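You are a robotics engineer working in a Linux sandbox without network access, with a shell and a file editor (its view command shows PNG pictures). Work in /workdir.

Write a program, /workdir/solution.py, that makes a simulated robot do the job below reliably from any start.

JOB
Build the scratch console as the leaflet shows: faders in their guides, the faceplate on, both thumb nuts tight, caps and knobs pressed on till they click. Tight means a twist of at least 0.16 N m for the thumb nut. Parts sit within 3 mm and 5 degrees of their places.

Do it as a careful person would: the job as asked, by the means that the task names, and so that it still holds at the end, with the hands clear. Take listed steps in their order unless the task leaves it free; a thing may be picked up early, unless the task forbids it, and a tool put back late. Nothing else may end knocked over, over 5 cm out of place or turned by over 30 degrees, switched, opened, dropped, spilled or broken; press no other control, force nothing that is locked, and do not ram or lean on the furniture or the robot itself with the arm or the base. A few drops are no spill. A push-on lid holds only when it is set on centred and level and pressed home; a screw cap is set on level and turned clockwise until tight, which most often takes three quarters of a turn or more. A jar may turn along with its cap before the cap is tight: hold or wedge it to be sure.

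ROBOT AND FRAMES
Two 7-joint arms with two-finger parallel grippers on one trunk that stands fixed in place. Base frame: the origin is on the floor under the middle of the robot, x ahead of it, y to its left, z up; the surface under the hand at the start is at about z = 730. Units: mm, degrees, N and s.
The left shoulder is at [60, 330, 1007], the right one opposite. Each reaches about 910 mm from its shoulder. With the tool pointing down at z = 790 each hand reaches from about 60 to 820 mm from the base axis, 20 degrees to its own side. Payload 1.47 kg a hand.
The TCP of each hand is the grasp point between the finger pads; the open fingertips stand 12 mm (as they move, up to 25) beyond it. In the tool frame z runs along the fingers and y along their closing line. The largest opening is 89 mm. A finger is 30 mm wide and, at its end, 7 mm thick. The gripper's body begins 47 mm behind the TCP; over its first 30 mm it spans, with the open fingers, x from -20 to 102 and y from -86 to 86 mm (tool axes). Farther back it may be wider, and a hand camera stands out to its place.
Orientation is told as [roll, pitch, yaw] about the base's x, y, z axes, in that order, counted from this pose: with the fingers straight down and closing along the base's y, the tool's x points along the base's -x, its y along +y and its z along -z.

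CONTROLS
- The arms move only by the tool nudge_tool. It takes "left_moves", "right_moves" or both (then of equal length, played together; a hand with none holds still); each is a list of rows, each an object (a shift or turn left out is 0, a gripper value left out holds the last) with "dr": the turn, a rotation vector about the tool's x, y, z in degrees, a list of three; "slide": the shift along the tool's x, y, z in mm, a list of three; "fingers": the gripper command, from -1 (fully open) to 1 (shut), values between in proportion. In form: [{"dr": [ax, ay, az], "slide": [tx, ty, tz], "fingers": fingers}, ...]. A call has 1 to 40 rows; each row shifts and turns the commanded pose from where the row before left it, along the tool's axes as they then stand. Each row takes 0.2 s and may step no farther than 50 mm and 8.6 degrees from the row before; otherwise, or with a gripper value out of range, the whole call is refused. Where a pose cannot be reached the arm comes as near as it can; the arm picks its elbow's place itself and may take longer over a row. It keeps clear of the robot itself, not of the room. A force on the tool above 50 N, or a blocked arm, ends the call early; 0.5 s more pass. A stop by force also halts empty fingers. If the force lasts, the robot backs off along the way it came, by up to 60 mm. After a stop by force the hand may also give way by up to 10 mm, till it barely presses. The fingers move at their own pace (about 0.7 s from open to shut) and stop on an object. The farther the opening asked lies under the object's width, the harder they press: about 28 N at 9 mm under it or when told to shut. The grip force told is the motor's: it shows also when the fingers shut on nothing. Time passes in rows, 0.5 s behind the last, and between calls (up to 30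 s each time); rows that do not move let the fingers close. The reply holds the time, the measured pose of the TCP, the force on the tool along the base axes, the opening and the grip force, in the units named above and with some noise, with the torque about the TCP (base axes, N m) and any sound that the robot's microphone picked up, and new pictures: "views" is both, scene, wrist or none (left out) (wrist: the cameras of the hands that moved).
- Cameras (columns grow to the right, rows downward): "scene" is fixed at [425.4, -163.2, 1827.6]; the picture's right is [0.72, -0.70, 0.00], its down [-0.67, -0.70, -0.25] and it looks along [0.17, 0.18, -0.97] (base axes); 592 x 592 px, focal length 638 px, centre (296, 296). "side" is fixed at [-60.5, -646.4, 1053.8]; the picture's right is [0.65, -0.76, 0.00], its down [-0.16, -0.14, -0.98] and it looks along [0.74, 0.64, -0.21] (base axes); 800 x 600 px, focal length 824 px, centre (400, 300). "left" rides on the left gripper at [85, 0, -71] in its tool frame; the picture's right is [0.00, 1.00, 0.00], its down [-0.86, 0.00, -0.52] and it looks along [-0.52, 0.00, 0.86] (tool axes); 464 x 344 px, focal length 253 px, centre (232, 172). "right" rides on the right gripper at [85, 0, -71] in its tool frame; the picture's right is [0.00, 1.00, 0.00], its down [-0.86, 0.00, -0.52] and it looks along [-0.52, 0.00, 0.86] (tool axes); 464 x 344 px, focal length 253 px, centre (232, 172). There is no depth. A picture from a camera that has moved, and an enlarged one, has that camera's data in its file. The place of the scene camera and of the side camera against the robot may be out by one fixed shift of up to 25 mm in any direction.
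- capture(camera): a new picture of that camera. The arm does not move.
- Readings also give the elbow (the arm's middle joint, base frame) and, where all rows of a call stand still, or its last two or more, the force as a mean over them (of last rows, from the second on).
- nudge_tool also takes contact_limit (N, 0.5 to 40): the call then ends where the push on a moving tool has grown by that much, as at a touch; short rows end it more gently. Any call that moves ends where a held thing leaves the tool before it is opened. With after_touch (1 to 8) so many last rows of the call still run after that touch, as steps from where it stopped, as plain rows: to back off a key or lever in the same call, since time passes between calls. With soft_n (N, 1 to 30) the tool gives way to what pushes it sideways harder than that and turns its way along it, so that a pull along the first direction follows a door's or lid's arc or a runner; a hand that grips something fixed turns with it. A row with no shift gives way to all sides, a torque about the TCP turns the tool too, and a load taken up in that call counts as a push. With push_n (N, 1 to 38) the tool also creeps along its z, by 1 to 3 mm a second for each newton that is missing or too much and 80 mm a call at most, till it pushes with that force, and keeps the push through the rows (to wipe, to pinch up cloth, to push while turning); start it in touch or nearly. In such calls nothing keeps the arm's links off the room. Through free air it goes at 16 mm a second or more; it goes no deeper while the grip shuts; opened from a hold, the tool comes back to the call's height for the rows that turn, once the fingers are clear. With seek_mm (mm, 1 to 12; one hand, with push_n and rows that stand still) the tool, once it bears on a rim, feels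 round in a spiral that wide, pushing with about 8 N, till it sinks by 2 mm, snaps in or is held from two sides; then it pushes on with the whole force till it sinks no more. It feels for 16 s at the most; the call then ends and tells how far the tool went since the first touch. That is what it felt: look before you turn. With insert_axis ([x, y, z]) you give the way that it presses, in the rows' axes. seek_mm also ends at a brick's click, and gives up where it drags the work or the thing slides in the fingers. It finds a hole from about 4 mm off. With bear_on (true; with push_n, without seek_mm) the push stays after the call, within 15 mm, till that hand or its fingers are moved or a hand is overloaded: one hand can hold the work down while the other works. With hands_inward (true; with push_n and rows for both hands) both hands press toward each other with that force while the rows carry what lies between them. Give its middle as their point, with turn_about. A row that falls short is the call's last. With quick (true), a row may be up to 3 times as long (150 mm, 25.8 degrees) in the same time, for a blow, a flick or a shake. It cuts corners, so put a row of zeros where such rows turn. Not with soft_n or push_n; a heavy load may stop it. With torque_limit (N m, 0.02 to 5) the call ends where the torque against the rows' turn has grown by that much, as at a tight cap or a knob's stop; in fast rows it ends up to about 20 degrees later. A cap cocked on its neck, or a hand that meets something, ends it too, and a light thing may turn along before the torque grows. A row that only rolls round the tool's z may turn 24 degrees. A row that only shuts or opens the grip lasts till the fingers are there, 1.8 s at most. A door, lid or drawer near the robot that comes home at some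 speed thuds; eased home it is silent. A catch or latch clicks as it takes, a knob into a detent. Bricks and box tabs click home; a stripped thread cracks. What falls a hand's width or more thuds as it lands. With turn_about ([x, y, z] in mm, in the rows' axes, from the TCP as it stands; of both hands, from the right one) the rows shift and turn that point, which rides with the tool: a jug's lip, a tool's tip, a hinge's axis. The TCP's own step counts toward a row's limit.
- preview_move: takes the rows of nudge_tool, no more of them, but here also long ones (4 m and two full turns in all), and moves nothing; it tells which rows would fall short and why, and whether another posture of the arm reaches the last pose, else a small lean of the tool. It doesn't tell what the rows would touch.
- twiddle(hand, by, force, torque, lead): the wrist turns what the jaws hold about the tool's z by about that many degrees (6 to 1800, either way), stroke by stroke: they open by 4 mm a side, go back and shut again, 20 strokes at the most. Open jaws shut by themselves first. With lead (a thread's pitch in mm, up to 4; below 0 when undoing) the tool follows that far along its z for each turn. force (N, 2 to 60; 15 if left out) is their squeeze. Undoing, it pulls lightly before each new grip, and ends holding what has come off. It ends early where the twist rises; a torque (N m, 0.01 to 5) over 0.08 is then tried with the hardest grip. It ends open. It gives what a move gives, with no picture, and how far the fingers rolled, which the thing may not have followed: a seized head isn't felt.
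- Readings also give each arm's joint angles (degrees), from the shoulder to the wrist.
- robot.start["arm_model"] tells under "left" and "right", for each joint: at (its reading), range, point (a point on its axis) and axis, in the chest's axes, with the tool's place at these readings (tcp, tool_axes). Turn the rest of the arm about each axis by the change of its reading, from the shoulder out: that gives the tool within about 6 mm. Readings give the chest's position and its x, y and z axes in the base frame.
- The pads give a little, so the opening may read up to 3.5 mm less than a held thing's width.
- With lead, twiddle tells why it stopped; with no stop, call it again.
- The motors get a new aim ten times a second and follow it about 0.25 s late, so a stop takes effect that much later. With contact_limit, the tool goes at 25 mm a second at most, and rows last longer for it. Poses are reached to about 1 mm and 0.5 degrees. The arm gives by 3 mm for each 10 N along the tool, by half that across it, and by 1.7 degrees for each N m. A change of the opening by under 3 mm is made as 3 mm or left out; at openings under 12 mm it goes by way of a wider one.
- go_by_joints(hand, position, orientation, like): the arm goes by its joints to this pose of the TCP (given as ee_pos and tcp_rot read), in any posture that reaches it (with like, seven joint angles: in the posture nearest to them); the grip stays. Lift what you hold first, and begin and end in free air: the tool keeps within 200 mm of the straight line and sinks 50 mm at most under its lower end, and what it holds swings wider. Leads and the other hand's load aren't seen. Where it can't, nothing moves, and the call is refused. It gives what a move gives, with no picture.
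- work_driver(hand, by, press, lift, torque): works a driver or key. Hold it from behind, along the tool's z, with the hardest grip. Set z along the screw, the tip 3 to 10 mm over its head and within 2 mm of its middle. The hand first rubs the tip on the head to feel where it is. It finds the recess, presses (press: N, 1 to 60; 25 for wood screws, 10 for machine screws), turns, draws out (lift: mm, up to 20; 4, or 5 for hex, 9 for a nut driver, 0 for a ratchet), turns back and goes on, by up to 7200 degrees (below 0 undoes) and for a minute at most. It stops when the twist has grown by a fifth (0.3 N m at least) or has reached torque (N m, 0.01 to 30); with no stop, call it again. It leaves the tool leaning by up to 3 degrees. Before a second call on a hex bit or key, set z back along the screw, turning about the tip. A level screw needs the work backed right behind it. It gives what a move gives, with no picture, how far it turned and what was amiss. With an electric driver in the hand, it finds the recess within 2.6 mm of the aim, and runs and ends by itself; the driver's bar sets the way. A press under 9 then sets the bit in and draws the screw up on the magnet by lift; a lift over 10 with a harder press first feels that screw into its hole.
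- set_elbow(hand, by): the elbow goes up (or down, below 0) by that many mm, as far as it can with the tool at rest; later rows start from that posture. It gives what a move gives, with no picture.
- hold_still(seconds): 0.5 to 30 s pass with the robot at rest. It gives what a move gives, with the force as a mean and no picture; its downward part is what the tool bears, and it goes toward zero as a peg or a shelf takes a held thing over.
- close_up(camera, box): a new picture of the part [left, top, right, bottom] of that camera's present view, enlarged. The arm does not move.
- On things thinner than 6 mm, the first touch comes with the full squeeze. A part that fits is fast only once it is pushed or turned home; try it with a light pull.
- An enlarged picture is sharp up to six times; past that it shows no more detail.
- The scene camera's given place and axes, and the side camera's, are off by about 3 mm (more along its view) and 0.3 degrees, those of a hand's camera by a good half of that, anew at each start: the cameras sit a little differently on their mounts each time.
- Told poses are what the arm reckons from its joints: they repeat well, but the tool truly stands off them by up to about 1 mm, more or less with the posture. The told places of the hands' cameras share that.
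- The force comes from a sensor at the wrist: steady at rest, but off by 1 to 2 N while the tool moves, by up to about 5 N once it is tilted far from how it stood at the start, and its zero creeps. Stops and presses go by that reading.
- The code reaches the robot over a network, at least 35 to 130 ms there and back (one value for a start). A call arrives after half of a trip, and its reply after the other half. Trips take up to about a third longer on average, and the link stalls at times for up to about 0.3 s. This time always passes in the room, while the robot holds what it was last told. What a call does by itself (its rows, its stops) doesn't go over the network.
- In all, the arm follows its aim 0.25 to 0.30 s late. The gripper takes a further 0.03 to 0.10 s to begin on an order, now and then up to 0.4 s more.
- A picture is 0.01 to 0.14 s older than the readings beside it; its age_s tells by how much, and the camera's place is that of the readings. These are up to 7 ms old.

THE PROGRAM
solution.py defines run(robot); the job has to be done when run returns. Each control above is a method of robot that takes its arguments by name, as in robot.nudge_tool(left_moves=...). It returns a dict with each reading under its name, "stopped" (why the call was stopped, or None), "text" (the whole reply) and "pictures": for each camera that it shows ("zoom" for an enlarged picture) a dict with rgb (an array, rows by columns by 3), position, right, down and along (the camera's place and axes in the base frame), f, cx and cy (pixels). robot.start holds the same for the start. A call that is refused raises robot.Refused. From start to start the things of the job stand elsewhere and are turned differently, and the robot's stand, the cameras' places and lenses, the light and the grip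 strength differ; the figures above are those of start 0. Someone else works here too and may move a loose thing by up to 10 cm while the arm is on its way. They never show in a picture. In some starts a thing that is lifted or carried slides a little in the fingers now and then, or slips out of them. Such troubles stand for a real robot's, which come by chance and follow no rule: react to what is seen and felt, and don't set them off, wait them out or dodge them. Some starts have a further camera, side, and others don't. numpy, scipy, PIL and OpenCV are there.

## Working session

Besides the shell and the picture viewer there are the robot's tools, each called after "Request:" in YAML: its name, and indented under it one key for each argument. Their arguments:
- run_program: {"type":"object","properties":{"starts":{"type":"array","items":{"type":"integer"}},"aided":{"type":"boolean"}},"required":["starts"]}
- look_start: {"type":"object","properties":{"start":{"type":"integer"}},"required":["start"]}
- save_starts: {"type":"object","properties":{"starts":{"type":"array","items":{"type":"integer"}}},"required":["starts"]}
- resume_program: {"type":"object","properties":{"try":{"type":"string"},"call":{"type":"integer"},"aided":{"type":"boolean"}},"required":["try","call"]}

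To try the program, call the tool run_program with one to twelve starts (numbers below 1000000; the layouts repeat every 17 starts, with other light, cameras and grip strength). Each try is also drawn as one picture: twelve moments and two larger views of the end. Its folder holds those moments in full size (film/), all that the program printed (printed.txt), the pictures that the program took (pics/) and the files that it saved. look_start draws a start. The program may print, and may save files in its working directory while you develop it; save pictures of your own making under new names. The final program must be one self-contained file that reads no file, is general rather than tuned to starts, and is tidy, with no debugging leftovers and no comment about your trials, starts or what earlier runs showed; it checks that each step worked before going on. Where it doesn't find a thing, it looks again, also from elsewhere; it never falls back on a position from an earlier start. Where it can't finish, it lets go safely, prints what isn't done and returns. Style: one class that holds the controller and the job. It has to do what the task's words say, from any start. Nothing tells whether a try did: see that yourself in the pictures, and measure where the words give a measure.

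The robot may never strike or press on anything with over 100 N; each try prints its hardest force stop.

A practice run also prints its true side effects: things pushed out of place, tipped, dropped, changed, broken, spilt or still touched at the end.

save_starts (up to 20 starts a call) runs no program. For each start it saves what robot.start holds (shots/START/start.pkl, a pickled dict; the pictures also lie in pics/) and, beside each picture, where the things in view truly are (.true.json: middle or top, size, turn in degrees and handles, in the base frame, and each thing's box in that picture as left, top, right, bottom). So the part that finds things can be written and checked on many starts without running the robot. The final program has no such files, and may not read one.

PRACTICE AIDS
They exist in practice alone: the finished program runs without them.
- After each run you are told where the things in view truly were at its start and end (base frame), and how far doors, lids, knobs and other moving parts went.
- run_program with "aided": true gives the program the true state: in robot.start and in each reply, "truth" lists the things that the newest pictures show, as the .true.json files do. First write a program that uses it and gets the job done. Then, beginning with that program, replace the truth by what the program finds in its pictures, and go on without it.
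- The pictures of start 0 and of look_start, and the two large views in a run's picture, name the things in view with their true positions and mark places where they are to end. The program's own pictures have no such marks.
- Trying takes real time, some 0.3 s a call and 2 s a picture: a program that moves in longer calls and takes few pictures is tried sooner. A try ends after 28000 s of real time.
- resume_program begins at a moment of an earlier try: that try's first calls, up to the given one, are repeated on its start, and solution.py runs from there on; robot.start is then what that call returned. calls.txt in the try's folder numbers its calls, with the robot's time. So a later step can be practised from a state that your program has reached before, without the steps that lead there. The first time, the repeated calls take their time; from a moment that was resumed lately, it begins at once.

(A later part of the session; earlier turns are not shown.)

```bash
cd /workdir && sed -n 1,600p src/c_console.py
```

```text
# ------------------------------------------------------------------------------------ the robot

def camera_pose(picture):
    T = np.eye(4)
    T[:3] = np.transpose([picture[key] for key in ('right', 'down', 'along', 'position')])
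    return T


def middle(part):
    return apply(part.T, SHAPES[part.kind][0].centre)


def underside(part):
    return apply(part.T, SKINS[part.kind])[:, 2].min()


def gap_between(part, other):
    return clearance(apply(part.T, SKINS[part.kind]), [(other.T, SHAPES[other.kind])], 100.0)


def fits_between_fingers(part, grasp):
    opening = round(grasp.width + 2)
    own = [p for p in SHAPES[part.kind] if p.half[2] > 0.5]
    return 0.4 < min(
        clearance(apply(grasp.tool, gripper_skin(opening)), [(part.T, own)]),
        clearance(apply(part.T, SKINS[part.kind]), [(grasp.tool, gripper_shape(opening))]))


def hands_for(kind):
    """The hand that fits a kind of part, and the other one."""
    return ('left', 'right') if kind == 'faceplate' else ('right', 'left')


def upright(part):
    return part.T[2, 2] > 0.8


def lying(part):
    return abs(part.T[2, 2]) < 0.7


class Console:
    """Moves the arms, keeps a map of the table, and builds the console step by step.

    A step that goes wrong raises RuntimeError; the hand is then freed and the step begun anew.
    """

    def __init__(self, robot):
        self.robot, self.now, self.heard = robot, dict(robot.start), ''
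        self.hand, self.mount, self.wood, self.calibrated = 'right', {}, {}, set()
        for hand in ('left', 'right'):
            self.mount[hand] = inv(self.tool(hand)) @ camera_pose(robot.start['pictures'][hand])
        self.chest = pose(*robot.start['chest position'])
        self.chest[:3, :3] = np.transpose(robot.start['chest axes'])
        self.table, self.room = None, []        # the table's outline, and what stands fixed
        self.console = self.home = None         # where the chassis is, and where it was found
        self.pieces = list(SHAPES['chassis'])   # the console as far as it is built
        self.parts, self.puzzles = [], []       # loose parts, and spots where something else lies
        self.bumps = []                         # poses that the hand has tried in vain
        self.leads = []                         # spots to which a search has led in this step
        self.unloaded = np.zeros(3)             # what the force sensor last read in free air
        self.held, self.begun, self.done = None, False, []

    # ---- readings and plain moves

    def command(self, control, **arguments):
        reply = getattr(self.robot, control)(**arguments)
        self.now.update(reply)
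        self.heard += ' '.join(line for line in reply['text'].splitlines() if 'heard:' in line)
        return reply

    def read(self, name):
        return self.now[f'{self.hand}_{name}']

    def tool(self, hand=None):
        roll, pitch, yaw = self.now[f'{hand or self.hand}_tcp_rot']
        return (pose(*self.now[f'{hand or self.hand}_ee_pos'], yaw) @ turn(y=pitch) @ turn(x=roll)
                @ turn(y=180))

    def nudge(self, rows, **options):
        """Plays the rows; tells whether they ended early at a touch that was asked for."""
        for first in range(0, len(rows), 40):
            moves = {f'{self.hand}_moves': rows[first:first + 40]}
            stopped = self.command('nudge_tool', **moves, **options)['stopped']
            if stopped and ('as was asked' in stopped or 'seek_mm' in options
                            and 'left the tool' not in stopped and 'limit' not in stopped):
                return True
            if stopped:
                raise RuntimeError(stopped)
        return False

    def follow(self, poses, aim=None, **options):
        """Moves through poses; `aim` is the commanded pose, where a load holds the tool off it."""
        steps = [inv(a) @ b for a, b in zip([self.tool() if aim is None else aim] + poses, poses)]
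        rows = [{'slide': T[:3, 3].tolist(), 'dr': turn_vector(T).tolist()} for T in steps]
        return self.nudge(rows + [{}, {}], **options)

    def line(self, goal, step=40.0):
        """Poses on the straight way from the tool to a goal."""
        start = self.tool()
        count = int(max(distance(start, goal) / step, angle_between(start, goal) / 8)) + 1
        shift, twist = goal[:3, 3] - start[:3, 3], turn_vector(inv(start) @ goal)
        return [pose(*shift * t) @ start @ turn(*twist * t)
                for t in np.arange(1, count + 1) / count]

    def feel(self, goal, step=5.0, force=4.0):
        """Goes straight to a goal; tells whether something was touched on the way."""
        return self.follow(self.line(goal, step), contact_limit=force)

    def rise(self, by):
        self.follow(self.line(raised(self.tool(), by), 20))

    def lower(self, goal, step=5.0, slack=0.0):
        """Goes to a goal on a way that should be free, but for its last `slack` mm."""
        if self.feel(goal, step) and distance(self.tool(), goal) > slack:
            self.bumps.append(goal)
            raise RuntimeError('the hand met something on its way')

    def give_way(self):
        """Yields until the hand no longer pushes on anything."""
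        for _ in range(6):
            push, aim = self.read('ft_force') - self.unloaded, self.tool()
            if np.linalg.norm(push) < 2.5:
                return
            self.follow([pose(*push * (0.15, 0.15, 0.25)) @ aim], aim)

    def grip(self, opening):
        self.nudge([{'fingers': float(np.clip(1 - 2 * opening / FULL_OPENING, -1, 1))}, {}])

    # ---- reach and room

    def shoulder(self, hand=None):
        return apply(self.chest, self.robot.start['arm_model'][hand or self.hand]['point'][0])

    def polar(self, point, hand=None):
        """The level distance and the bearing of a point from the shoulder."""
        offset = point - self.shoulder(hand)
        return np.hypot(*offset[:2]), bearing(offset)

    def twist(self, tool, hand=None):
        """How far the camera is turned from pointing away from the shoulder."""
        return wrap(heading_of(tool) - self.polar(apply(tool, (0, 0, -WRIST)), hand)[1])

    def posture(self, tool, hand=None):
        """Joint angles for a pose, well clear of the arm's limits, or None."""
        model = self.robot.start['arm_model'][hand or self.hand]
        wrist = apply(tool, (0, 0, -WRIST))
        radius, azimuth = self.polar(wrist, hand)
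        cramped = (wrist[0] < 190 and abs(wrist[1]) < 330
                   or min(self.polar(wrist, side)[0] for side in ('left', 'right')) < 260)
        if cramped or radius > REACH + 20:
            return None
        side = np.sign(model['axis'][0][2])
        joints = solve_arm(model, inv(self.chest) @ tool,
                           [side * azimuth, 30, 0, 90, 0, 60, -side * self.twist(tool, hand)])
        if joints is None or not (40 < joints[3] < 160 and abs(joints[4]) < 125
                                  and joints[5] > 15 and abs(joints[6]) < 158):
            return None
        return joints

    def reaches(self, tool, hand=None):
        return self.posture(tool, hand) is not None

    def bumped(self, tool):
        """How often the hand has tried about this pose in vain."""
        return sum(distance(tool, bump) < 60 and angle_between(tool, bump) < 35
                   for bump in self.bumps)

    def obstacles(self, without=None):
        things = self.room + [(p.T, SHAPES[p.kind]) for p in self.parts if p is not without]
        return things + ([] if self.console is None else [(self.console, self.pieces)])

    def room_for(self, tool, opening, without=None):
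        return clearance(apply(tool, gripper_skin(round(opening))), self.obstacles(without))

    def room_with_load(self, tool):
        room = self.room_for(tool, self.read('opening'))
        if self.held:
            load = apply(tool @ self.held.hold, SKINS[self.held.kind])
            room = clearance(load, self.obstacles(), room)
        return room

    def on_table(self, point, margin=0.0):
        return cv2.pointPolygonTest(self.table, (float(point[0]), float(point[1])), True) > margin

    # ---- long moves

    def arc(self, start, goal, tuck):
        """Poses that swing the wrist round the shoulder, drawn in by `tuck` half way."""
        ends = [np.r_[self.polar(apply(T, (0, 0, -WRIST))), T[2, 3], self.twist(T),
                      turn_vector(inv(tool_pose((0, 0, 0), heading_of(T))) @ T)]
                for T in (start, goal)]
        roll = self.read('joint angles')[6] * np.sign(self.shoulder()[1])
        ends[0][3] = roll + wrap(ends[0][3] - roll)

        def at(t):
            radius, azimuth, z, twist, *tilt = ends[0] + t * (ends[1] - ends[0])
            T = tool_pose((0, 0, z), azimuth + twist) @ turn(*tilt)
            wrist = self.shoulder() + (radius - tuck * np.sin(np.pi * t)) * unit(azimuth)
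            T[:2, 3] = wrist[:2] + WRIST * T[:2, 2]
            return T

        fine = [at(t) for t in np.linspace(0, 1, 13)]
        pace = max(max(distance(a, b) / 36, angle_between(a, b) / 7.5)
                   for a, b in zip(fine, fine[1:]))
        return [at(t) for t in np.linspace(0, 1, int(12 * pace) + 2)]

    def route(self, goal):
        """The lowest way across to above a goal that keeps well clear of everything."""
        start, best, best_room = self.tool(), None, 8.0
        lowest = min(start[2, 3], goal[2, 3])
        for tuck, level in itertools.product((0, 90), np.arange(lowest, TABLE + 380, 20)):
            ends = [raised(T, max(level - T[2, 3], 0)) for T in (start, goal)]
            poses, room = self.arc(*ends, tuck), 22.0
            for T in poses[::-1]:
                room = min(room, self.room_with_load(T)) if room > best_room else room
            if room > best_room and not self.reaches(poses[-1]):
                room -= 13
            if room > best_room:
                best, best_room = poses, room
            if best_room >= 22:
                break
        if best is None:
            self.bumps.append(goal)
            raise RuntimeError('no clear way for the hand')
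        return best

    def go_by_joints(self, goal, joints):
        """Goes to a pose in the posture nearest to these joint angles; tells whether it could."""
        angles = Rotation.from_matrix((goal @ turn(y=180))[:3, :3]).as_euler('xyz', degrees=True)
        try:
            self.command('go_by_joints', hand=self.hand, position=goal[:3, 3].tolist(),
                         orientation=angles.tolist(), like=joints.tolist())
        except self.robot.Refused:
            return False
        return True

    def swing(self, goal):
        """Goes through free air into the usual posture at a pose, in stages if need be."""
        model, usual = self.robot.start['arm_model'][self.hand], self.posture(goal)
        if usual is None:
            raise RuntimeError('a pose is out of reach')
        for joints in np.linspace(self.read('joint angles'), usual, 13)[1:]:
            if self.go_by_joints(goal, usual):
                return
            stage = self.chest @ arm_chain(model, joints)[0]
            if not any(self.room_with_load(T) > 25 and self.go_by_joints(T, joints)
                       for T in (stage, raised(stage, 40), raised(stage, 80))):
                break
        raise RuntimeError('the arm did not get into its usual posture')

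    def contorted(self):
        """Whether the wrist has flipped over, or the elbow of an empty hand has swung far out."""
        joints = self.read('joint angles')
        return joints[5] < 0 and abs(joints[4]) > 110 or abs(joints[2]) > 55 and not self.held

    def reset_posture(self):
        tool, side = self.tool(), np.sign(self.shoulder()[1])
        self.rise(max(TABLE + 220 - tool[2, 3], 0))
        azimuth = side * np.clip(side * self.polar(tool[:3, 3])[1], -45, 20)
        point = self.shoulder() + 480 * unit(azimuth)
        self.swing(tool_pose(np.r_[point[:2], TABLE + 260], azimuth))

    def travel(self, goal):
        for attempt in range(2):
            if attempt or self.contorted():
                self.reset_posture()
            poses = self.route(goal)
            poses = self.line(poses[0], 25) + poses[1:]
            drop = poses[-1][2, 3] - goal[2, 3]
            self.follow(poses + [raised(goal, z) for z in np.arange(0, drop - 1, 25)[::-1]])
            if distance(self.tool(), goal) < 5 and angle_between(self.tool(), goal) < 2.5:
                self.unloaded = np.array(self.read('ft_force'))
                return
        self.bumps.append(goal)
        raise RuntimeError('the hand did not get to its goal')

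    def parking(self):
        shoulder = self.shoulder()
        point = shoulder + 400 * unit(20 * np.sign(shoulder[1]))
        return tool_pose(np.r_[point[:2], TABLE + 270], bearing(point - shoulder))

    def use(self, hand):
        if hand != self.hand:
            self.travel(self.parking())
            self.hand = hand

    # ---- looking

    def view(self, point=None, size=0.0):
        """A picture from the hand's camera; with a point, of `size` mm round it."""
        tool, wide = self.tool(), self.robot.start['pictures'][self.hand]
        camera = tool @ self.mount[self.hand]
        if point is None:
            picture = self.command('capture', camera=self.hand)['pictures'][self.hand]
        else:
            local = apply(inv(camera), point)
            frame = np.array(wide['rgb'].shape[1::-1])
            half = frame / 2 * np.clip(size * wide['f'] / max(local[2], 1) / frame[1], 1 / 6, 1)
            centre = np.clip((wide['cx'], wide['cy']) + wide['f'] * local[:2] / max(local[2], 1),
                             half, frame - half)
            box = np.r_[centre - half, centre + half].round().astype(int).tolist()
            picture = self.command('close_up', camera=self.hand, box=box)['pictures']['zoom']
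        screens = [(tool, gripper_shape(self.read('opening')))]
        if self.held:
            screens.append((tool @ self.held.hold, SHAPES[self.held.kind]))
        return make_view(picture['rgb'], camera, picture['f'], picture['cx'], picture['cy'],
                         screens)

    def view_of(self, kind, T):
        """A close view of a part, of which the console may hide some."""
        main = SHAPES[kind][0]
        return self.screen(self.view(apply(T, main.centre), 2 * np.linalg.norm(main.half) + 35))

    def screen(self, view):
        """Notes in a view that the console, and the fitted parts in sight, may hide things."""
        in_sight = itertools.takewhile(lambda step: step.kind != 'faceplate', self.done[::-1])
        view.screens.append((self.console, self.pieces))
        view.screened |= silhouette(view, [(self.console, step.pieces) for step in in_sight], 1.0)
        return view

    def aim(self, point, offsets):
        """Brings the camera to one of the offsets from a point, facing it; tells if it could."""
        options, twists, leans = [], range(-120, 121, 30), (0, 15, 30, 45)
        for offset, twist, lean in itertools.product(offsets, twists, leans):
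            tool = tool_pose((0, 0, 0), self.polar(point)[1] + twist, lean)
            camera = tool @ self.mount[self.hand]
            tool[:3, 3] = point + offset - camera[:3, 3]
            across, down, depth = -np.asarray(offset) @ camera[:3, :3]
            if abs(across) < 0.55 * depth and -0.45 * depth < down < 0.1 * depth:
                options.append((np.hypot(across, down) / depth + abs(twist) / 300, tool))
        for _, tool in sorted(options, key=lambda option: option[0]):
            if not self.bumped(tool) and self.reaches(tool) and self.room_with_load(tool) > 20:
                self.travel(tool)
                return True
        return False

    def look_down(self, x, y, height=400):
        """A wide view from above a spot on the table, or None where the arm can't get there."""
        if self.read('opening') > 30 and not self.held:
            self.grip(20)
        spot = np.array([x, y, TABLE])
        outward = unit(self.polar(spot)[1])
        if not any(self.aim(spot, [height * (outward * slope + (0, 0, 1))])
                   for slope in (0, 0.25, -0.25, 0.55)):
            return None
        view = self.view()
        self.wood.setdefault(self.hand, wood_tone(view))
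        return view

    def views_round(self, point, size=1000.0):
        """Views of `size` mm round a point, from above and from three sides."""
        radius, azimuth = self.polar(point)
        nearer = point - max(radius - 580, 0) * unit(azimuth)
        self.grip(20)
        return [self.view(point, size)
                for side, slope in ((100, 130), (0, 0), (0, 130), (-100, 130))
                if self.aim(nearer, [slope * unit(azimuth + side) + (0, 0, 220)])]

    def notice(self, view):
        """Brings the map of loose parts up to date with a wide view."""
        view.wood = bare_table(view, self.wood[self.hand])
        fixed = view.screened | silhouette(view, self.room[1:] + [(self.console, self.pieces)], 5.0)
        for part in self.parts:
            shape = silhouette(view, [(part.T, SHAPES[part.kind])])
            if (in_picture(view, project(view, middle(part)), 20)
                    and (shape & ~fixed & view.wood).sum() > max(0.75 * shape.sum(), 40)):
                self.forget(part)
        if self.table is not None and view.T[2, 3] > TABLE + 200:
            fixed |= ~hull_of(opened(view.wood, 7))
        tried = []
        while True:
            known = fixed | silhouette(view, [(p.T, SHAPES[p.kind]) for p in self.parts], 5.0)
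            fresh = [patch for patch in patches(view, ~view.wood & ~known)
                     if self.worth_a_look(view, patch)
                     and all(np.linalg.norm(patch.centre - spot) > 6 for spot in tried)]
            if not fresh:
                return
            patch = max(fresh, key=lambda patch: patch.area)
            tried.append(patch.centre)
            part = self.identify(view, patch)
            if part:
                self.enter(part)
            elif all(np.linalg.norm(patch.centre - spot) > 40 for spot in self.puzzles):
                self.puzzles.append(patch.centre)

    def worth_a_look(self, view, patch):
        slant = np.linalg.norm(patch.centre[:2] - view.T[:2, 3]) / (view.T[2, 3] - TABLE)
        mapped = self.table is not None
        if mapped and not self.on_table(patch.centre, -20):
            return False
        if patch.area > 20000:
            return (self.missing('faceplate') and patch.area < 90000 and slant < 1
                    and (self.hand == 'left' or mapped))
        return ((patch.whole or mapped) and 150 < patch.area < 7000 and patch.radius < 90
                and slant < 0.9)

    def identify(self, view, patch):
        """The part that makes a patch in a wide view, or None."""
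        if patch.area > 20000:
            kinds, radius = ['faceplate'], 70
        elif patch.whole:
            kinds = [k for k in SMALL_KINDS if patch.area > 700 or not k.endswith('fader')]
            radius = max(14, patch.radius - 10)
            view = self.screen(self.view(patch.centre + (0, 0, 10), 2 * patch.radius + 50))
        else:
            return None
        part = recognise(view, self.wood[self.hand], kinds, patch.centre, radius,
                         list(filter(self.missing, kinds)))
        return part if part and self.outside_console(middle(part)) else None

    def outside_console(self, point):
        return clearance(point[None], [(self.console, self.pieces)]) > 3

    def enter(self, part):
        """Puts a part on the map in place of any that would overlap it."""
        part.sure = False
        self.parts = [p for p in self.parts if gap_between(part, p) > -2
                      and np.linalg.norm(middle(p) - middle(part)) > 10] + [part]
        self.puzzles = [spot for spot in self.puzzles
                        if clearance(spot[None], [(part.T, SHAPES[part.kind])]) > 8]

    def forget(self, part):
        self.parts = [p for p in self.parts if p is not part]

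    def known(self, kind):
        return [part for part in self.parts if part.kind == kind]

    def missing(self, kind):
        needed = sum(step.kind == kind for step in STEPS[len(self.done):])
        return len(self.known(kind)) + bool(self.held and self.held.kind == kind) < needed

    def plate_on(self):
        return any(step.kind == 'faceplate' for step in self.done)

    def footing(self):
        return raised(self.console, TABLE - self.console[2, 3])

    def fit_console(self, view):
        """Corrects the console's pose from a view; tells whether it is about where it was."""
        view.screens += [(p.T, SHAPES[p.kind]) for p in self.parts]
        fit = fit_pose([view], self.pieces, self.footing(), (10, 10, 0.5, 0, 0, 5),
                       np.geomspace(7, 0.7 * grain(view, self.console), 6))
        if fit.merit > 20:
            self.console = fit.T
        return fit.merit > 20

    def find_console(self):
        """Looks for the console where it was last, then all over the table."""
        spots = [(620, 0), (600, -250), (500, 150), (420, -100)]
        for spot in ([] if self.console is None else [self.console[:2, 3]]) + spots:
            view = self.look_down(*spot)
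            if view is None:
                continue
            board = largest(opened(is_board(tones(view) - self.wood[self.hand]), 3))
            centre, radius = np.r_[spot, TABLE], 150
            if board.sum() > 4000:
                centre = on_level(view, np.argwhere(board).mean(0)[::-1], TABLE + BOARD)
                centre[2], radius = TABLE, 90
            fit = locate(view, self.pieces, RESTS['chassis'], centre, radius)[0]
            if fit.share > 0.55 and fit.merit > 80:
                self.console = fit.T
                return
        raise RuntimeError('the chassis was not found')

    def calibrate(self):
        """Finds how the camera sits on the hand, from views of the console from several sides."""
        views = self.views_round(self.console[:3, 3] + (0, 0, RIM))
        if len(views) < 2:
            raise RuntimeError('the console could not be seen from two sides')
        T, seat = refine(views, self.pieces, self.footing(), (10, 10, 0.3, 0, 0, 5),
                         np.geomspace(8, 0.7, 8), mount=(3, 3, 3, 0.4, 0.4, 0.4))
        if support(views, self.pieces, T)[0] < 0.55:
            self.find_console()
            raise RuntimeError('the console is not where it was')
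        self.console, self.mount[self.hand] = T, self.mount[self.hand] @ seat
        self.calibrated.add(self.hand)

    def survey(self):
        """Maps the table, the leaflet, the console and the loose parts."""
        for self.hand in ('left', 'right'):
            self.swing(self.parking())
        self.find_console()
        self.home, views = self.console, []
        for hand, spot in (('left', (580, 340)), ('right', (430, 30)), ('right', (740, 30)),
                           ('right', (740, -340)), ('right', (430, -340))):
            self.use(hand)
            view = self.look_down(*spot)
            if view:
                self.notice(view)
                views.append(view)
        self.table, self.room = map_room(views, self.obstacles(), self.console[0, 3] + 130)

    def study(self, kind, views, spots, levels):
        """Seeks a part that may lie tilted near the spots, in views from several sides."""
        if len(views) < 2:
            return
        pieces, rests, guesses = SHAPES[kind], RESTS[kind] + leaning_poses(kind), []

        def plausible(T, witnesses):
            centre = apply(T, pieces[0].centre)
            return (self.outside_console(centre)
                    and sum(np.linalg.norm(centre - lead) < 15 for lead in self.leads) < 3
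                    and sum(has_colours_of(kind, view, self.wood[self.hand], T)
                            for view in witnesses) >= len(witnesses) / 2)

        for spot, level, view in itertools.product(spots, levels, map(self.screen, views)):
            point = np.r_[spot[:2], TABLE + level]
            if in_picture(view, project(view, point), -30):
                guesses += [(fit, view) for fit in locate(view, pieces, rests, point, 55)[:3]]
        guesses.sort(key=lambda guess: -guess[0].merit)
        likely = (fit.T for fit, view in guesses
                  if plausible(fit.T, [view]) and plausible(fit.T, views))
        enough = 3 * np.linalg.norm(pieces[0].half)
        fits = [fit for fit in fit_tilted(views, pieces, list(itertools.islice(likely, 30)))
                if fit.share > 0.6 and fit.merit > enough and plausible(fit.T, views)
                and clearance(apply(fit.T, SKINS[kind]), self.obstacles()) < 8]
        if fits:
            part = SimpleNamespace(kind=kind, T=max(fits, key=lambda fit: fit.merit).T)
            self.leads.append(middle(part))
            self.enter(part)

    def searches(self, kind):
        """Looks for a kind of part in one way after another, pausing after each."""
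        here = self.tool()[:2, 3]
        big = kind == 'faceplate'

        def glances(spots):
            for spot in spots:
                view = self.look_down(*spot[:2], 400 if big else 320)
                if view:
                    self.notice(view)
                yield

        for hand in hands_for(kind):
            self.use(hand)
            self.puzzles, side = [], np.sign(self.shoulder()[1])
            spots = itertools.product((self.table[:, 0].min() + 60, 380, 590, 790),
                                      side * np.array([420, 170, -80]))
            yield from glances(sorted([here, *spots], key=lambda spot: np.linalg.norm(spot - here)))
            yield from glances(self.puzzles[:8])
            tiles = apply(self.console, list(itertools.product((0, -85, 85), (0, -65, 65), [RIM])))
            levels = (DECK, SHAFT_TOP) if big or self.plate_on() else (BOARD, GUIDE, RIM)
            self.study(kind, self.views_round(tiles[0]), tiles, levels)
            yield
            for spot in self.puzzles[:5]:
                self.study(kind, self.views_round(spot, 1000 if big else 150), [spot],
                           (15, 38) if big else (0, 8))
                yield
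            for corner in tiles[[4, 5, 7, 8]]:
                self.study(kind, self.views_round(corner), tiles, levels)
                yield

    def find(self, kind):
        """The nearest loose part of a kind; if any is missing, that is looked for first."""
        if self.missing(kind):
            for _ in self.searches(kind):
                if not self.missing(kind):
                    break
        if not self.known(kind):
            raise RuntimeError(f'no {kind} was found')
        self.use(hands_for(kind)[0])
        return min(self.known(kind), key=lambda part: self.polar(middle(part))[0]
                   - 1000 * (underside(part) > TABLE + 20))

    def inspect(self, part):
        """Looks closely at a part; tells whether it lies about as the map had it."""
        self.notice(self.view())
        if not any(p is part for p in self.parts):
            return False
        before, view = middle(part), self.view_of(part.kind, part.T)
        found = recognise(view, self.wood[self.hand], [part.kind],
                          np.r_[before[:2], underside(part)], 15)
        kept = fit_level(view, SHAPES[part.kind], part.T, 4)
        if found:
            moved = pose(*(middle(found) - before)[:2]) @ part.T
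            kept = max(kept, fit_level(view, SHAPES[part.kind], moved, 1.2), key=lambda f: f.merit)
        settled = part.sure and not shows_end(view, part.T) and kept.share > 0.8
        if settled or kept.share > 0.6 and (not found or found.merit < 1.05 * kept.merit + 4):
            found = kept
        if not found:
            self.forget(part)
            self.bumps.append(self.tool())
            return False
        same = found.T[:3, 2] @ part.T[:3, 2] > 0.98
        part.T, part.sure = found.T, part.sure and same or shows_end(view, found.T)
        return found is kept and np.linalg.norm(middle(part) - before) < 6

    # ---- planning grasps

    def closing_lines(self, T, handle, skews):
        """The headings from which a handle can be gripped, each with the width across it."""
        if handle.corner == handle.half[0] and abs(T[2, 2]) > 0.8:
            azimuth = self.polar(T[:3, 3])[1]
            return [(azimuth + twist, 2 * handle.corner) for twist in range(-120, 121, 20)]
        if handle.corner == handle.half[0]:
            T = T @ pose(yaw=bearing(T[2]))
        lines = [bearing(axis) + skew for axis in T[:3, :3].T if abs(axis[2]) < 0.5
```

```bash
cd /workdir && sed -n 600,1186p src/c_console.py
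```

```text
        lines = [bearing(axis) + skew for axis in T[:3, :3].T if abs(axis[2]) < 0.5
                 for skew in skews]
        widths = [2 * abs(unit(line) @ T[:3, :3]) @ handle.half for line in lines]
        return [(line + side, width) for line, width in zip(lines, widths) if width < 80
                for side in (90, -90)]

    def grasps(self, part, leans, heights, allowed=None, skews=(0,)):
        """The grasps of a part that are in reach and have room, the soundest first.

        `heights` are those of the fingers' lowest corner over the part's underside, `skews` the
        angles between the fingers and its faces. With a part that lies tilted the hand tilts too.
        """
        tilt = inv(levelling(part.kind, part.T, middle(part)))
        T, options = inv(tilt) @ part.T, []
        floor = apply(T, SKINS[part.kind])[:, 2].min()
        for handle in HANDLES[part.kind]:
            centre = apply(T, handle.centre)
            flat = np.maximum(handle.half - (handle.corner, handle.corner, 0), 2)
            spots = apply(T, handle.centre + flat * np.array(
                list(itertools.product(np.linspace(-0.9, 0.9, 7), repeat=3))))
            lines = self.closing_lines(T, handle, skews)
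            for (heading, width), lean, height, shift in itertools.product(
                    lines, leans, heights, (0, 3, 7, 11, -3, -7, -11)):
                end = centre + shift * unit(heading)
                end[2] = floor + height + 15 * abs(np.sin(np.radians(lean)))
                tool = tool_pose(end, heading, lean) @ pose(z=-fingertip(width))
                x, _, z = ((spots - end) @ tool[:3, :3]).T
                contact = np.mean((abs(x) < 15) & (z < 0) & (z > -35)) * max(np.ptp(x) / 30, 1)
                if contact > 0.22 and (bumped := self.bumped(tilt @ tool)) < 2:
                    cost = (abs(lean) / 40 + abs(self.twist(tool)) / 150 + abs(shift) / 15
                            - contact + (width < 8) + (width > 70) / 2 + bumped)
                    options.append((cost, (round(heading), lean), SimpleNamespace(
                        tool=tilt @ tool, up=tilt[:3, 2], width=width, hold=inv(tool) @ T)))
        reached = {}
        for _, way, grasp in sorted(options, key=lambda option: option[0]):
            if not reached.get(way, True) or allowed and not allowed(grasp):
                continue
            reached[way] = reached.get(way) or (self.reaches(grasp.tool)
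                                                and self.reaches(pose(*50 * grasp.up) @ grasp.tool))
            for spare in (14, 8) if reached[way] else ():
                grasp.opening = min(grasp.width + spare, FULL_OPENING)
                if (self.room_for(grasp.tool, grasp.opening, part) >= MARGIN + (spare > 8)
                        and fits_between_fingers(part, grasp)):
                    yield grasp
                    break

    def placing(self, step, hold):
        """The part's pose in the console that leaves the hand most room, or None."""
        period = RESTS[step.kind][0][1] or 15
        best, best_score = None, -np.inf
        for yaw in range(0, 360, period):
            place = step.place @ pose(yaw=yaw)
            tool = self.console @ place @ inv(hold)
            if abs(self.twist(tool)) < 160:
                room = self.room_for(tool, 2 * HANDLES[step.kind][0].half[1] + 8)
                score = min(room, 4.0) - abs(self.twist(tool)) / 60
                if room > 0 and score > best_score and self.reaches(tool):
                    best, best_score = place, score
        return best

    def fitting_grasp(self, part, step):
        """A grasp from straight above with which an upright part can be put in its place."""
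        handle = HANDLES[part.kind][0]
        heights = (12.8, 15.0) if part.kind.endswith('fader') else (5.5,)

        def allowed(grasp):
            centred = abs(apply(grasp.hold, handle.centre)[0]) < (8 if handle.half[0] > 30 else 1)
            return (centred and abs(grasp.width - 2 * handle.half[1]) < 0.5
                    and (part.kind != 'faceplate' or self.placing(step, grasp.hold) is not None))

        return next(self.grasps(part, [0], heights, allowed), None) if upright(part) else None

    def righting_grasp(self, part):
        """A steeply leaning grasp; leaning back by a right angle then stands the part up."""
        def allowed(grasp):
            before, after = (tool_pose((0, 0, 0), 0, lean) @ grasp.hold for lean in (60, -30))
            return after[2, 2] > before[2, 2] + 0.5

        return None if upright(part) else next(self.grasps(part, [60], (1.5, 4), allowed), None)

    def free_spots(self, part, avoid):
        """Spots on the table with room for a part, the handiest for fitting it first."""
        size, hand = np.linalg.norm(SHAPES[part.kind][0].half[:2]), hands_for(part.kind)[0]
        spots = [np.array([x, y, TABLE]) for x in range(280, 800, 25) for y in range(-600, 620, 25)]
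        spots = [s for s in spots if 380 < self.polar(s, hand)[0] < 620 and self.polar(s)[0] < 680
                 and (s[1] - self.console[1, 3]) * np.sign(self.shoulder(hand)[1]) > -100
                 and self.on_table(s, size + 70)]
        unknown = [(pose(*spot[:2], TABLE), [disc('block', 0, 0, 25, 0, 20)])
                   for spot in self.puzzles + [bump[:3, 3] for bump in self.bumps]]
        things = self.obstacles(part)[1:] + unknown + list(avoid)
        rooms = [clearance(s[None] + (0, 0, 10), things, size + 100) - size for s in spots]
        costs = [np.linalg.norm(s - middle(part)) / 4 + abs(self.polar(s, hand)[0] - 520) / 4 - room
                 for s, room in zip(spots, rooms)]
        return [spots[i] for i in np.argsort(costs) if rooms[i] > 20]

    def setting_down(self, part, hold, tool, width, avoid=()):
        """The tool's pose that sets a held part on a free spot, leaning as `tool` does, or None.

        It is turned so that the next grasp there, to stand it up or to fit it, has room.
        """
        tool = levelling(part.kind, tool @ hold, tool[:3, 3]) @ tool
        rest = set_on_level(part.kind, pose(*-(tool @ hold)[:3, 3]) @ tool @ hold)
        drop = TABLE + GRAZE + 0.3 - apply(pose(z=TABLE) @ rest @ inv(hold),
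                                           gripper_skin(round(width)))[:, 2].min()
        fallback = None
        for spot in self.free_spots(part, avoid)[:60:3]:
            azimuth = self.polar(spot)[1]
            twists = sorted(range(-120, 121, 30), key=lambda t: abs(t - self.twist(tool)))
            for twist in twists:
                T = pose(*spot, azimuth + twist - heading_of(tool)) @ rest
                goal = raised(T, max(drop, 0)) @ inv(hold)
                if (self.room_for(goal, min(width + 14, FULL_OPENING), part) < MARGIN
                        or not self.reaches(goal) or not self.reaches(raised(goal, 60))):
                    continue
                fallback = goal if fallback is None else fallback
                if self.has_next_grasp(part, T):
                    return goal
        return fallback

    def has_next_grasp(self, part, T):
        before, part.T = part.T, T
        if upright(part):
            above = tool_pose(middle(part) + (0, 0, 20), bearing(T[:3, 0]))
            handy = self.room_for(above, 60, part) > 4
        else:
            handy = self.righting_grasp(part) is not None
        part.T = before
        return handy

    def moving_plan(self, part, avoid=()):
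        """A grasp and a place to set the part down: stood up if it can be, else just handier."""
        righting = self.righting_grasp(part) if part.sure or not lying(part) else None
        plain = (grasp for skews in ((0,), (-25, 25)) for grasp in self.grasps(
            part, (0, 15, 30, 45, -15, -30), (2.0, 6.0, 12.8, 26.0), skews=skews))
        for grasp in itertools.chain([righting] if righting else [], itertools.islice(plain, 4)):
            tool = grasp.tool @ turn(y=-90) if grasp is righting else grasp.tool
            goal = self.setting_down(part, grasp.hold, tool, grasp.width, avoid)
            if goal is not None:
                return grasp, goal
        return None

    # ---- handling parts

    def pick(self, part, grasp):
        """Grips a part; tells False, with nothing touched, if it does not lie as planned for."""
        self.grip(grasp.opening)
        self.travel(pose(*50 * grasp.up) @ grasp.tool)
        before, eye = part.T, (self.tool() @ self.mount[self.hand])[:3, 3]
        unseen = hidden(middle(part)[None] + (0, 0, 6), eye, [(self.console, self.pieces)], 2.0)[0]
        if not unseen and not self.inspect(part):
            return False
        if is_round(part.kind):
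            part.T = part.T @ pose(yaw=bearing(before[:3, 0] @ part.T[:3, :3]))
        goal = part.T @ inv(grasp.hold)
        if self.room_for(goal, grasp.opening, part) < MARGIN - 1.5:
            return False
        self.lower(pose(*8 * grasp.up) @ goal)
        self.lower(goal, 3, 2.5)
        self.grip(0)
        x, _, z = (inv(self.tool()) @ part.T - grasp.hold)[:3, 3]
        part.hold, part.width = pose(x, 0, z) @ grasp.hold, grasp.width
        self.forget(part)
        self.held = part
        self.check_grip()
        return True

    def lift(self):
        if self.feel(raised(self.tool(), 15), 5, 11):
            kind = self.held.kind
            self.release(self.read('opening') + 8)
            raise RuntimeError(f'the {kind} is stuck')

    def gripping(self):
        width = self.held.width
        return max(width - 4, 1) < self.read('opening') < width + 3

    def check_grip(self):
        if not self.gripping():
            raise RuntimeError(f'the {self.held.kind} is not between the fingers')

    def check_hold(self):
        """Sees how the held part sits in the fingers; tells whether that is about as gripped."""
        self.check_grip()
        part, tool, pieces = self.held, self.tool(), SHAPES[self.held.kind]
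        centre = apply(part.hold, HANDLES[part.kind][0].centre)
        view = self.view(apply(tool, centre), 2.4 * np.linalg.norm(pieces[0].half) + 25)
        view.screens.pop()
        best = None
        for slide, tip in ((0, 0), (4, 0), (0, 12), (0, -12), (8, 0), (4, 25), (4, -25)):
            T = tool @ pose(*centre + (0, 0, slide)) @ turn(y=tip) @ pose(*-centre) @ part.hold
            for play in (0.5, 6):
                fit = fit_pose([view], pieces, T, (1, 0.2, 3, 0.2, play, 0.3),
                               (3, 2, 1.2, 0.8, 0.6, 0.5), tool[:3, :3])
                best = fit if best is None or fit.share > best.share + 0.06 else best
        before = part.hold
        if best.share > 0.6:
            part.hold = inv(tool) @ best.T
        return (best.share > (0.6 if part.kind == 'faceplate' else 0.72)
                and distance(before, part.hold) < 6.5 and angle_between(before, part.hold) < 8)

    def put_down(self, goal):
        part = self.held
        self.travel(raised(goal, 30))
        self.check_hold()
        part.T = goal @ part.hold
        self.lower(raised(goal, 5 + max(TABLE - underside(part), 0)), 5, 3)
        self.feel(goal, 2, 3)
        self.release(min(part.width + 14, FULL_OPENING))
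        part.T = self.tool() @ part.hold
        part.T = levelling(part.kind, part.T, middle(part)) @ part.T
        part.T = raised(part.T, TABLE - underside(part))
        self.parts.append(part)
        self.rise(50)

    def let_go(self):
        """Lowers the held part where it is until it bears on something, and leaves it there."""
        if self.held:
            self.feel(raised(self.tool(), TABLE - self.tool()[2, 3]))
            self.release(self.read('opening') + 8)
            self.rise(50)

    def release(self, opening):
        self.held = None
        self.grip(opening)

    def move_aside(self, part, avoid=()):
        """Sets a part down where it is handier; if it is hemmed in, a neighbour goes first."""
        near = [p for p in self.parts if p is not part and gap_between(part, p) < 45]
        busy = self.hand
        for thing, self.hand in itertools.product([part] + near, hands_for(part.kind)):
            plan = self.moving_plan(thing, avoid)
            if plan:
                break
        hand, self.hand = self.hand, busy
        if not plan:
            return self.make_room(part)
        grasp, goal = plan
        self.use(hand)
        if self.pick(thing, grasp):
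            self.lift()
            self.put_down(goal @ grasp.hold @ inv(thing.hold))

    def fetch(self, step):
        """Takes the part for a step from straight above, first standing it up if need be."""
        for _ in range(12):
            part = self.find(step.kind)
            grasp = self.fitting_grasp(part, step)
            if grasp:
                if self.pick(part, grasp):
                    return self.lift()
                continue
            ends = [side * 95 * part.T[:3, 2] + (0, 0, 150) for side in (1, -1)]
            if lying(part) and not part.sure and self.aim(middle(part), ends):
                self.inspect(part)
            else:
                self.move_aside(part)
        raise RuntimeError(f'the {step.kind} could not be taken')

    # ---- moving the console

    def strain(self, console):
        """How far the places in a console lie outside the reach of the hand that fills them."""
        radii = [self.polar(apply(console, step.place[:3, 3]), hands_for(step.kind)[0])[0]
                 for step in STEPS[len(self.done):]]
        return max(max(radii) - REACH, 330 - min(radii), 0)

    def lane(self, shift):
        """The space that the console sweeps when it slides, short of its trailing edge."""
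        way = shift @ self.console[:3, :3] / 2
        x, y, _ = way + 8 * np.sign(way.round())
        half_x, half_y, _ = (125, 100, 0) + abs(way) - 8 * abs(np.sign(way.round()))
        return self.console, [piece('block', x, y, half_x, half_y, 3, SHAFT_TOP)]

    def in_lane(self, shift):
        return [part for part in self.parts
                if clearance(apply(part.T, SKINS[part.kind]), [self.lane(shift)]) < 12]

    def shifts(self):
        """The slides along its own axes that keep the console on the table and off the leaflet."""
        for side, length in itertools.product(range(0, 360, 90), range(20, 261, 15)):
            shift = length * unit(bearing(self.console[:3, 0]) + side)
            goal = pose(*shift) @ self.console
            corners = apply(goal, list(itertools.product((-125, 125), (-100, 100), [0])))
            if (all(self.on_table(corner, 20) for corner in corners)
                    and clearance(apply(goal, SKINS['chassis']), self.room[1:]) > 20):
                yield shift

    def bring_within_reach(self):
        """Draws the console nearer, with its lane cleared first, till all places can be reached."""
        def cost(shift):
            return (10 * self.strain(pose(*shift) @ self.console) + np.linalg.norm(shift)
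                    + sum(900 if p.kind == 'faceplate' else 100 for p in self.in_lane(shift)))

        for _ in range(10):
            if self.strain(self.console) < 8:
                return
            shift = min(self.shifts(), key=cost)
            in_lane = self.in_lane(shift)
            if in_lane:
                self.move_aside(in_lane[0], [self.lane(shift)])
            else:
                self.haul(shift)
        raise RuntimeError('the console could not be brought within reach')

    def make_room(self, part):
        """Slides the console away from a part that cannot be gripped beside it."""
        def gap(shift):
            return clearance(middle(part)[None], [(pose(*shift) @ self.console, self.pieces)], 110)

        def cost(shift):
            return self.strain(pose(*shift) @ self.console) + np.linalg.norm(shift) / 4 - gap(shift)

        shifts = [shift for shift in self.shifts()
                  if gap(shift) > gap(0 * shift) + 30 and not self.in_lane(shift)]
        if not shifts:
            self.forget(part)
            raise RuntimeError(f'the {part.kind} cannot be gripped where it lies')
        self.haul(min(shifts, key=cost))

    def haul(self, shift):
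        """Slides the console by its leading wall or, with the faceplate on, by the meter."""
        side = round(bearing(shift @ self.console[:3, :3]) / 90) * 90
        if self.plate_on():
            point, width = np.array([0, 0, DECK + 4]), 30 if side % 180 else 68
        else:
            point, width = unit(side) * (123.5, 98.5, 0) + (0, 0, GUIDE), 3
        holds = [tool_pose(point + (0, 0, fingertip(width)), side + more) for more in (90, -90)]
        options = [(hand, hold) for hand in ('right', 'left') for hold in holds
                   if all(self.reaches(pose(*way) @ self.console @ hold, hand)
                          for way in ((0, 0, 50), shift, shift + (0, 0, 50)))]
        if not options:
            raise RuntimeError('the console is out of reach')
        hand, hold = options[0]
        self.use(hand)
        self.grip(width + 14)
        self.travel(raised(self.console @ hold, 50))
        view = self.view()
        if not self.fit_console(view):
            return self.find_console()
        self.notice(view)
        if self.in_lane(shift):
            return
        self.lower(self.console @ hold)
        self.grip(0)
        start = self.tool()
        if abs(self.read('opening') - width) < 4:
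            self.drag(shift)
        self.console = pose(*(self.tool() - start)[:2, 3]) @ self.console
        self.grip(width + 14)
        self.rise(50)
        if not self.fit_console(self.view()):
            self.find_console()

    def drag(self, shift):
        """Draws what the fingers hold along the table without bearing down on it."""
        aim, rest = self.tool(), np.array(self.read('ft_force'))
        goal = aim[:3, 3] + shift
        for _ in range(50):
            way, push = (goal - self.tool()[:3, 3])[:2], self.read('ft_force') - rest
            if np.linalg.norm(way) < 4 or np.linalg.norm(push) > 33:
                break
            ahead = pose(*way * min(1, 8 / np.linalg.norm(way)), 0.3 * push[2]) @ aim
            self.follow([ahead], aim)
            aim = ahead
        self.follow([self.tool()], aim)

    def put_console_back(self):
        self.parts = []
        for _ in range(3):
            shift = (self.home - self.console)[:3, 3] * (1, 1, 0)
            if np.linalg.norm(shift) < 25:
                return
            self.haul(shift)
        raise RuntimeError('the console did not slide')

    # ---- fitting parts

    def height(self, step):
        """How far the held part stands above its seat."""
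        return (self.tool() @ self.held.hold - self.console @ step.place)[2, 3]

    def present(self, step):
        """Brings the held part to just above its place, checking on both when it is near."""
        place = self.placing(step, self.held.hold)
        if place is None:
            raise RuntimeError(f'the place of the {step.kind} is out of reach')

        def above(height):
            return raised(self.console @ place, height) @ inv(self.held.hold)

        self.begun, self.heard = True, ''
        self.travel(above(SHAFT_TOP + 28 - place[2, 3]))
        if step.kind != 'faceplate' and not self.fit_console(self.view()):
            self.find_console()
            raise RuntimeError('the console was moved')
        if not self.check_hold():
            raise RuntimeError(f'the {step.kind} slid in the fingers')
        self.lower(above(step.travel + 10))
        self.lower(above(step.travel + 3), 3, 2)
        self.feel(above(-1), 1.5, 3)

    def enter_place(self, step):
        """Feels the held part into its guide, or onto its stud, lever or shaft."""
        entered = step.travel - 0.8 if step.kind == 'thumb nut' else 5.0 if self.plate_on() else 2.0
        for slack in (0, 0.5, 1):
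            self.check_grip()
            if self.height(step) > entered + slack:
                self.nudge([{}] * 10, push_n=8, seek_mm=4)
        self.check_grip()
        if self.height(step) > entered + 1.5:
            raise RuntimeError(f'the {step.kind} did not go in')
        self.give_way()

    def clicked(self):
        return 'snap' in self.heard or 'click' in self.heard

    def press(self, force):
        """Pushes down up to a force or a click, giving way sideways, then takes the load off."""
        aim, rest = self.tool(), np.array(self.read('ft_force'))
        for _ in range(20):
            push = self.read('ft_force') - rest
            if push[2] > force or self.plate_on() and self.clicked():
                break
            goal = pose(*0.35 * push[:2], -2.0) @ aim
            self.follow([goal], aim)
            aim = goal
        self.follow([self.tool()], aim)

    def press_with_fingertips(self, step):
        top = self.console @ step.place @ pose(z=SKINS[step.kind][:, 2].max())
        goal = tool_pose(top[:3, 3] + (0, 0, fingertip(0)), heading_of(self.tool()))
        self.grip(0)
        self.travel(raised(goal, 20))
        if self.feel(raised(goal, -2), 2):
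            self.press(34)
        self.rise(20)
        self.grip(36)
        self.rise(15)

    def tighten(self):
        self.held = None
        for _ in range(4):
            stopped = self.command('twiddle', hand=self.hand, by=1080, force=15, torque=0.22,
                                   lead=1)['stopped']
            if stopped and 'torque asked for' in stopped:
                return
            if stopped:
                break
        raise RuntimeError('the thumb nut did not come tight')

    def sitting(self, step, heights):
        """The part that is seen at about one of these heights in a step's place, or None.

        It is looked for from where the hand is, if that is near, and then from two sides.
        """
        place = self.console @ step.place
        for side in (None, 0, 180):
            if side is None:
                if distance(self.tool(), place) > 110:
                    continue
            elif not self.aim(place[:3, 3], [90 * unit(side + more) + (0, 0, 170)
                                             for more in (-60, -20, 20, 60)]):
                continue
            view = self.view_of(step.kind, place)
            fit = max((fit_pose([view], SHAPES[step.kind], raised(place, height),
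                                (0.7, 0.7, 3, 2, 2, 2), (3, 2, 1.2, 0.8, 0.6))
                       for height in heights), key=lambda fit: fit.share)
            if fit.share > 0.65 and has_colours_of(step.kind, view, self.wood[self.hand], fit.T):
                return SimpleNamespace(kind=step.kind, T=fit.T)
        return None

    def resume(self, step):
        """Grips a part again that an earlier attempt has left in its place; tells if it did."""
        self.grip(36)
        part = self.sitting(step, np.linspace(0, step.travel, 4))
        grasp = part and self.fitting_grasp(part, step)
        if not grasp:
            return False
        self.enter(part)
        try:
            return self.pick(part, grasp)
        finally:
            self.forget(part)

    def fit(self, step):
        self.use(hands_for(step.kind)[0])
        if not (self.begun and self.resume(step)):
            self.prepare(step)
            self.fetch(step)
            self.present(step)
        self.enter_place(step)
        opening, clicks = self.held.width + 8, step.kind.endswith(('cap', 'knob'))
        if step.kind == 'thumb nut':
            self.tighten()
        else:
            self.press(0.7 * self.read('finger_force') if clicks else 5)
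        self.release(opening)
        self.rise(45)
        if clicks and not self.clicked():
            self.press_with_fingertips(step)
        if clicks and not self.clicked():
            raise RuntimeError(f'the {step.kind} did not click')
        part, place = self.sitting(step, [0]), self.console @ step.place
        if not part or distance(part.T, place) > 2.8 or angle_between(part.T, place) > 4.5:
            raise RuntimeError(f'the {step.kind} does not sit in its place')
        self.pieces += step.pieces
        self.done.append(step)
        self.begun, self.bumps, self.leads = False, [], []

    def prepare(self, step):
        """Sees to it that the console is within reach and the step's hand knows its camera."""
        self.bring_within_reach()
        self.use(hands_for(step.kind)[0])
        if self.hand not in self.calibrated:
            self.calibrate()

    def take_stock(self):
        """Finds every part before anything is moved."""
        if 'right' not in self.calibrated:
            self.calibrate()
        for kind in dict.fromkeys(step.kind for step in STEPS):
            if self.missing(kind):
                self.find(kind)

    # ---- the job

    def recover(self):
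        """Frees the hand after a mishap: what it still holds goes back on the table."""
        if self.held and self.gripping():
            self.lift()
        else:
            self.release(self.read('opening') + 8 * (self.read('finger_force') > 3))
        if self.room_with_load(self.tool()) < 20:
            if self.tool()[2, 3] < TABLE + 200:
                self.rise(40)
            else:
                self.reset_posture()
        if self.held:
            part = self.held
            self.check_hold()
            part.T = self.tool() @ part.hold
            goal = self.setting_down(part, part.hold, self.tool(), part.width)
            if goal is None:
                self.let_go()
            else:
                self.put_down(goal)
            view = self.look_down(*self.console[:2, 3], 300)
            if view and not self.fit_console(view):
                self.find_console()
        elif self.bumps and distance(self.tool(), self.bumps[-1]) < 70:
            view = self.look_down(*self.bumps[-1][:2, 3], 250)
            if view:
                self.notice(view)

    def attempt(self, action, *arguments):
        """Runs a step, again after each mishap; gives the last mishap if it never works."""
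        trouble, deadline = None, self.now['clock'] + PATIENCE
        for _ in range(9):
            try:
                if trouble:
                    self.recover()
                action(*arguments)
                return None
            except (RuntimeError, ValueError, cv2.error, self.robot.Refused) as error:
                trouble = str(error)
            if self.now['clock'] > deadline:
                break
        return trouble

    def build(self):
        trouble = self.attempt(self.survey) or self.attempt(self.take_stock)
        for step in STEPS:
            trouble = trouble or self.attempt(self.fit, step)
        if trouble:
            self.attempt(self.recover)
            self.attempt(self.let_go)
            print(f'Stopped: {trouble}. Not fitted:',
                  ', '.join(step.kind for step in STEPS[len(self.done):]))
        elif self.attempt(self.put_console_back):
            print('The console is built, but could not be slid back to where it stood.')
        else:
            print('The console is built.')
        self.attempt(self.travel, self.parking())


def run(robot):
    Console(robot).build()
```

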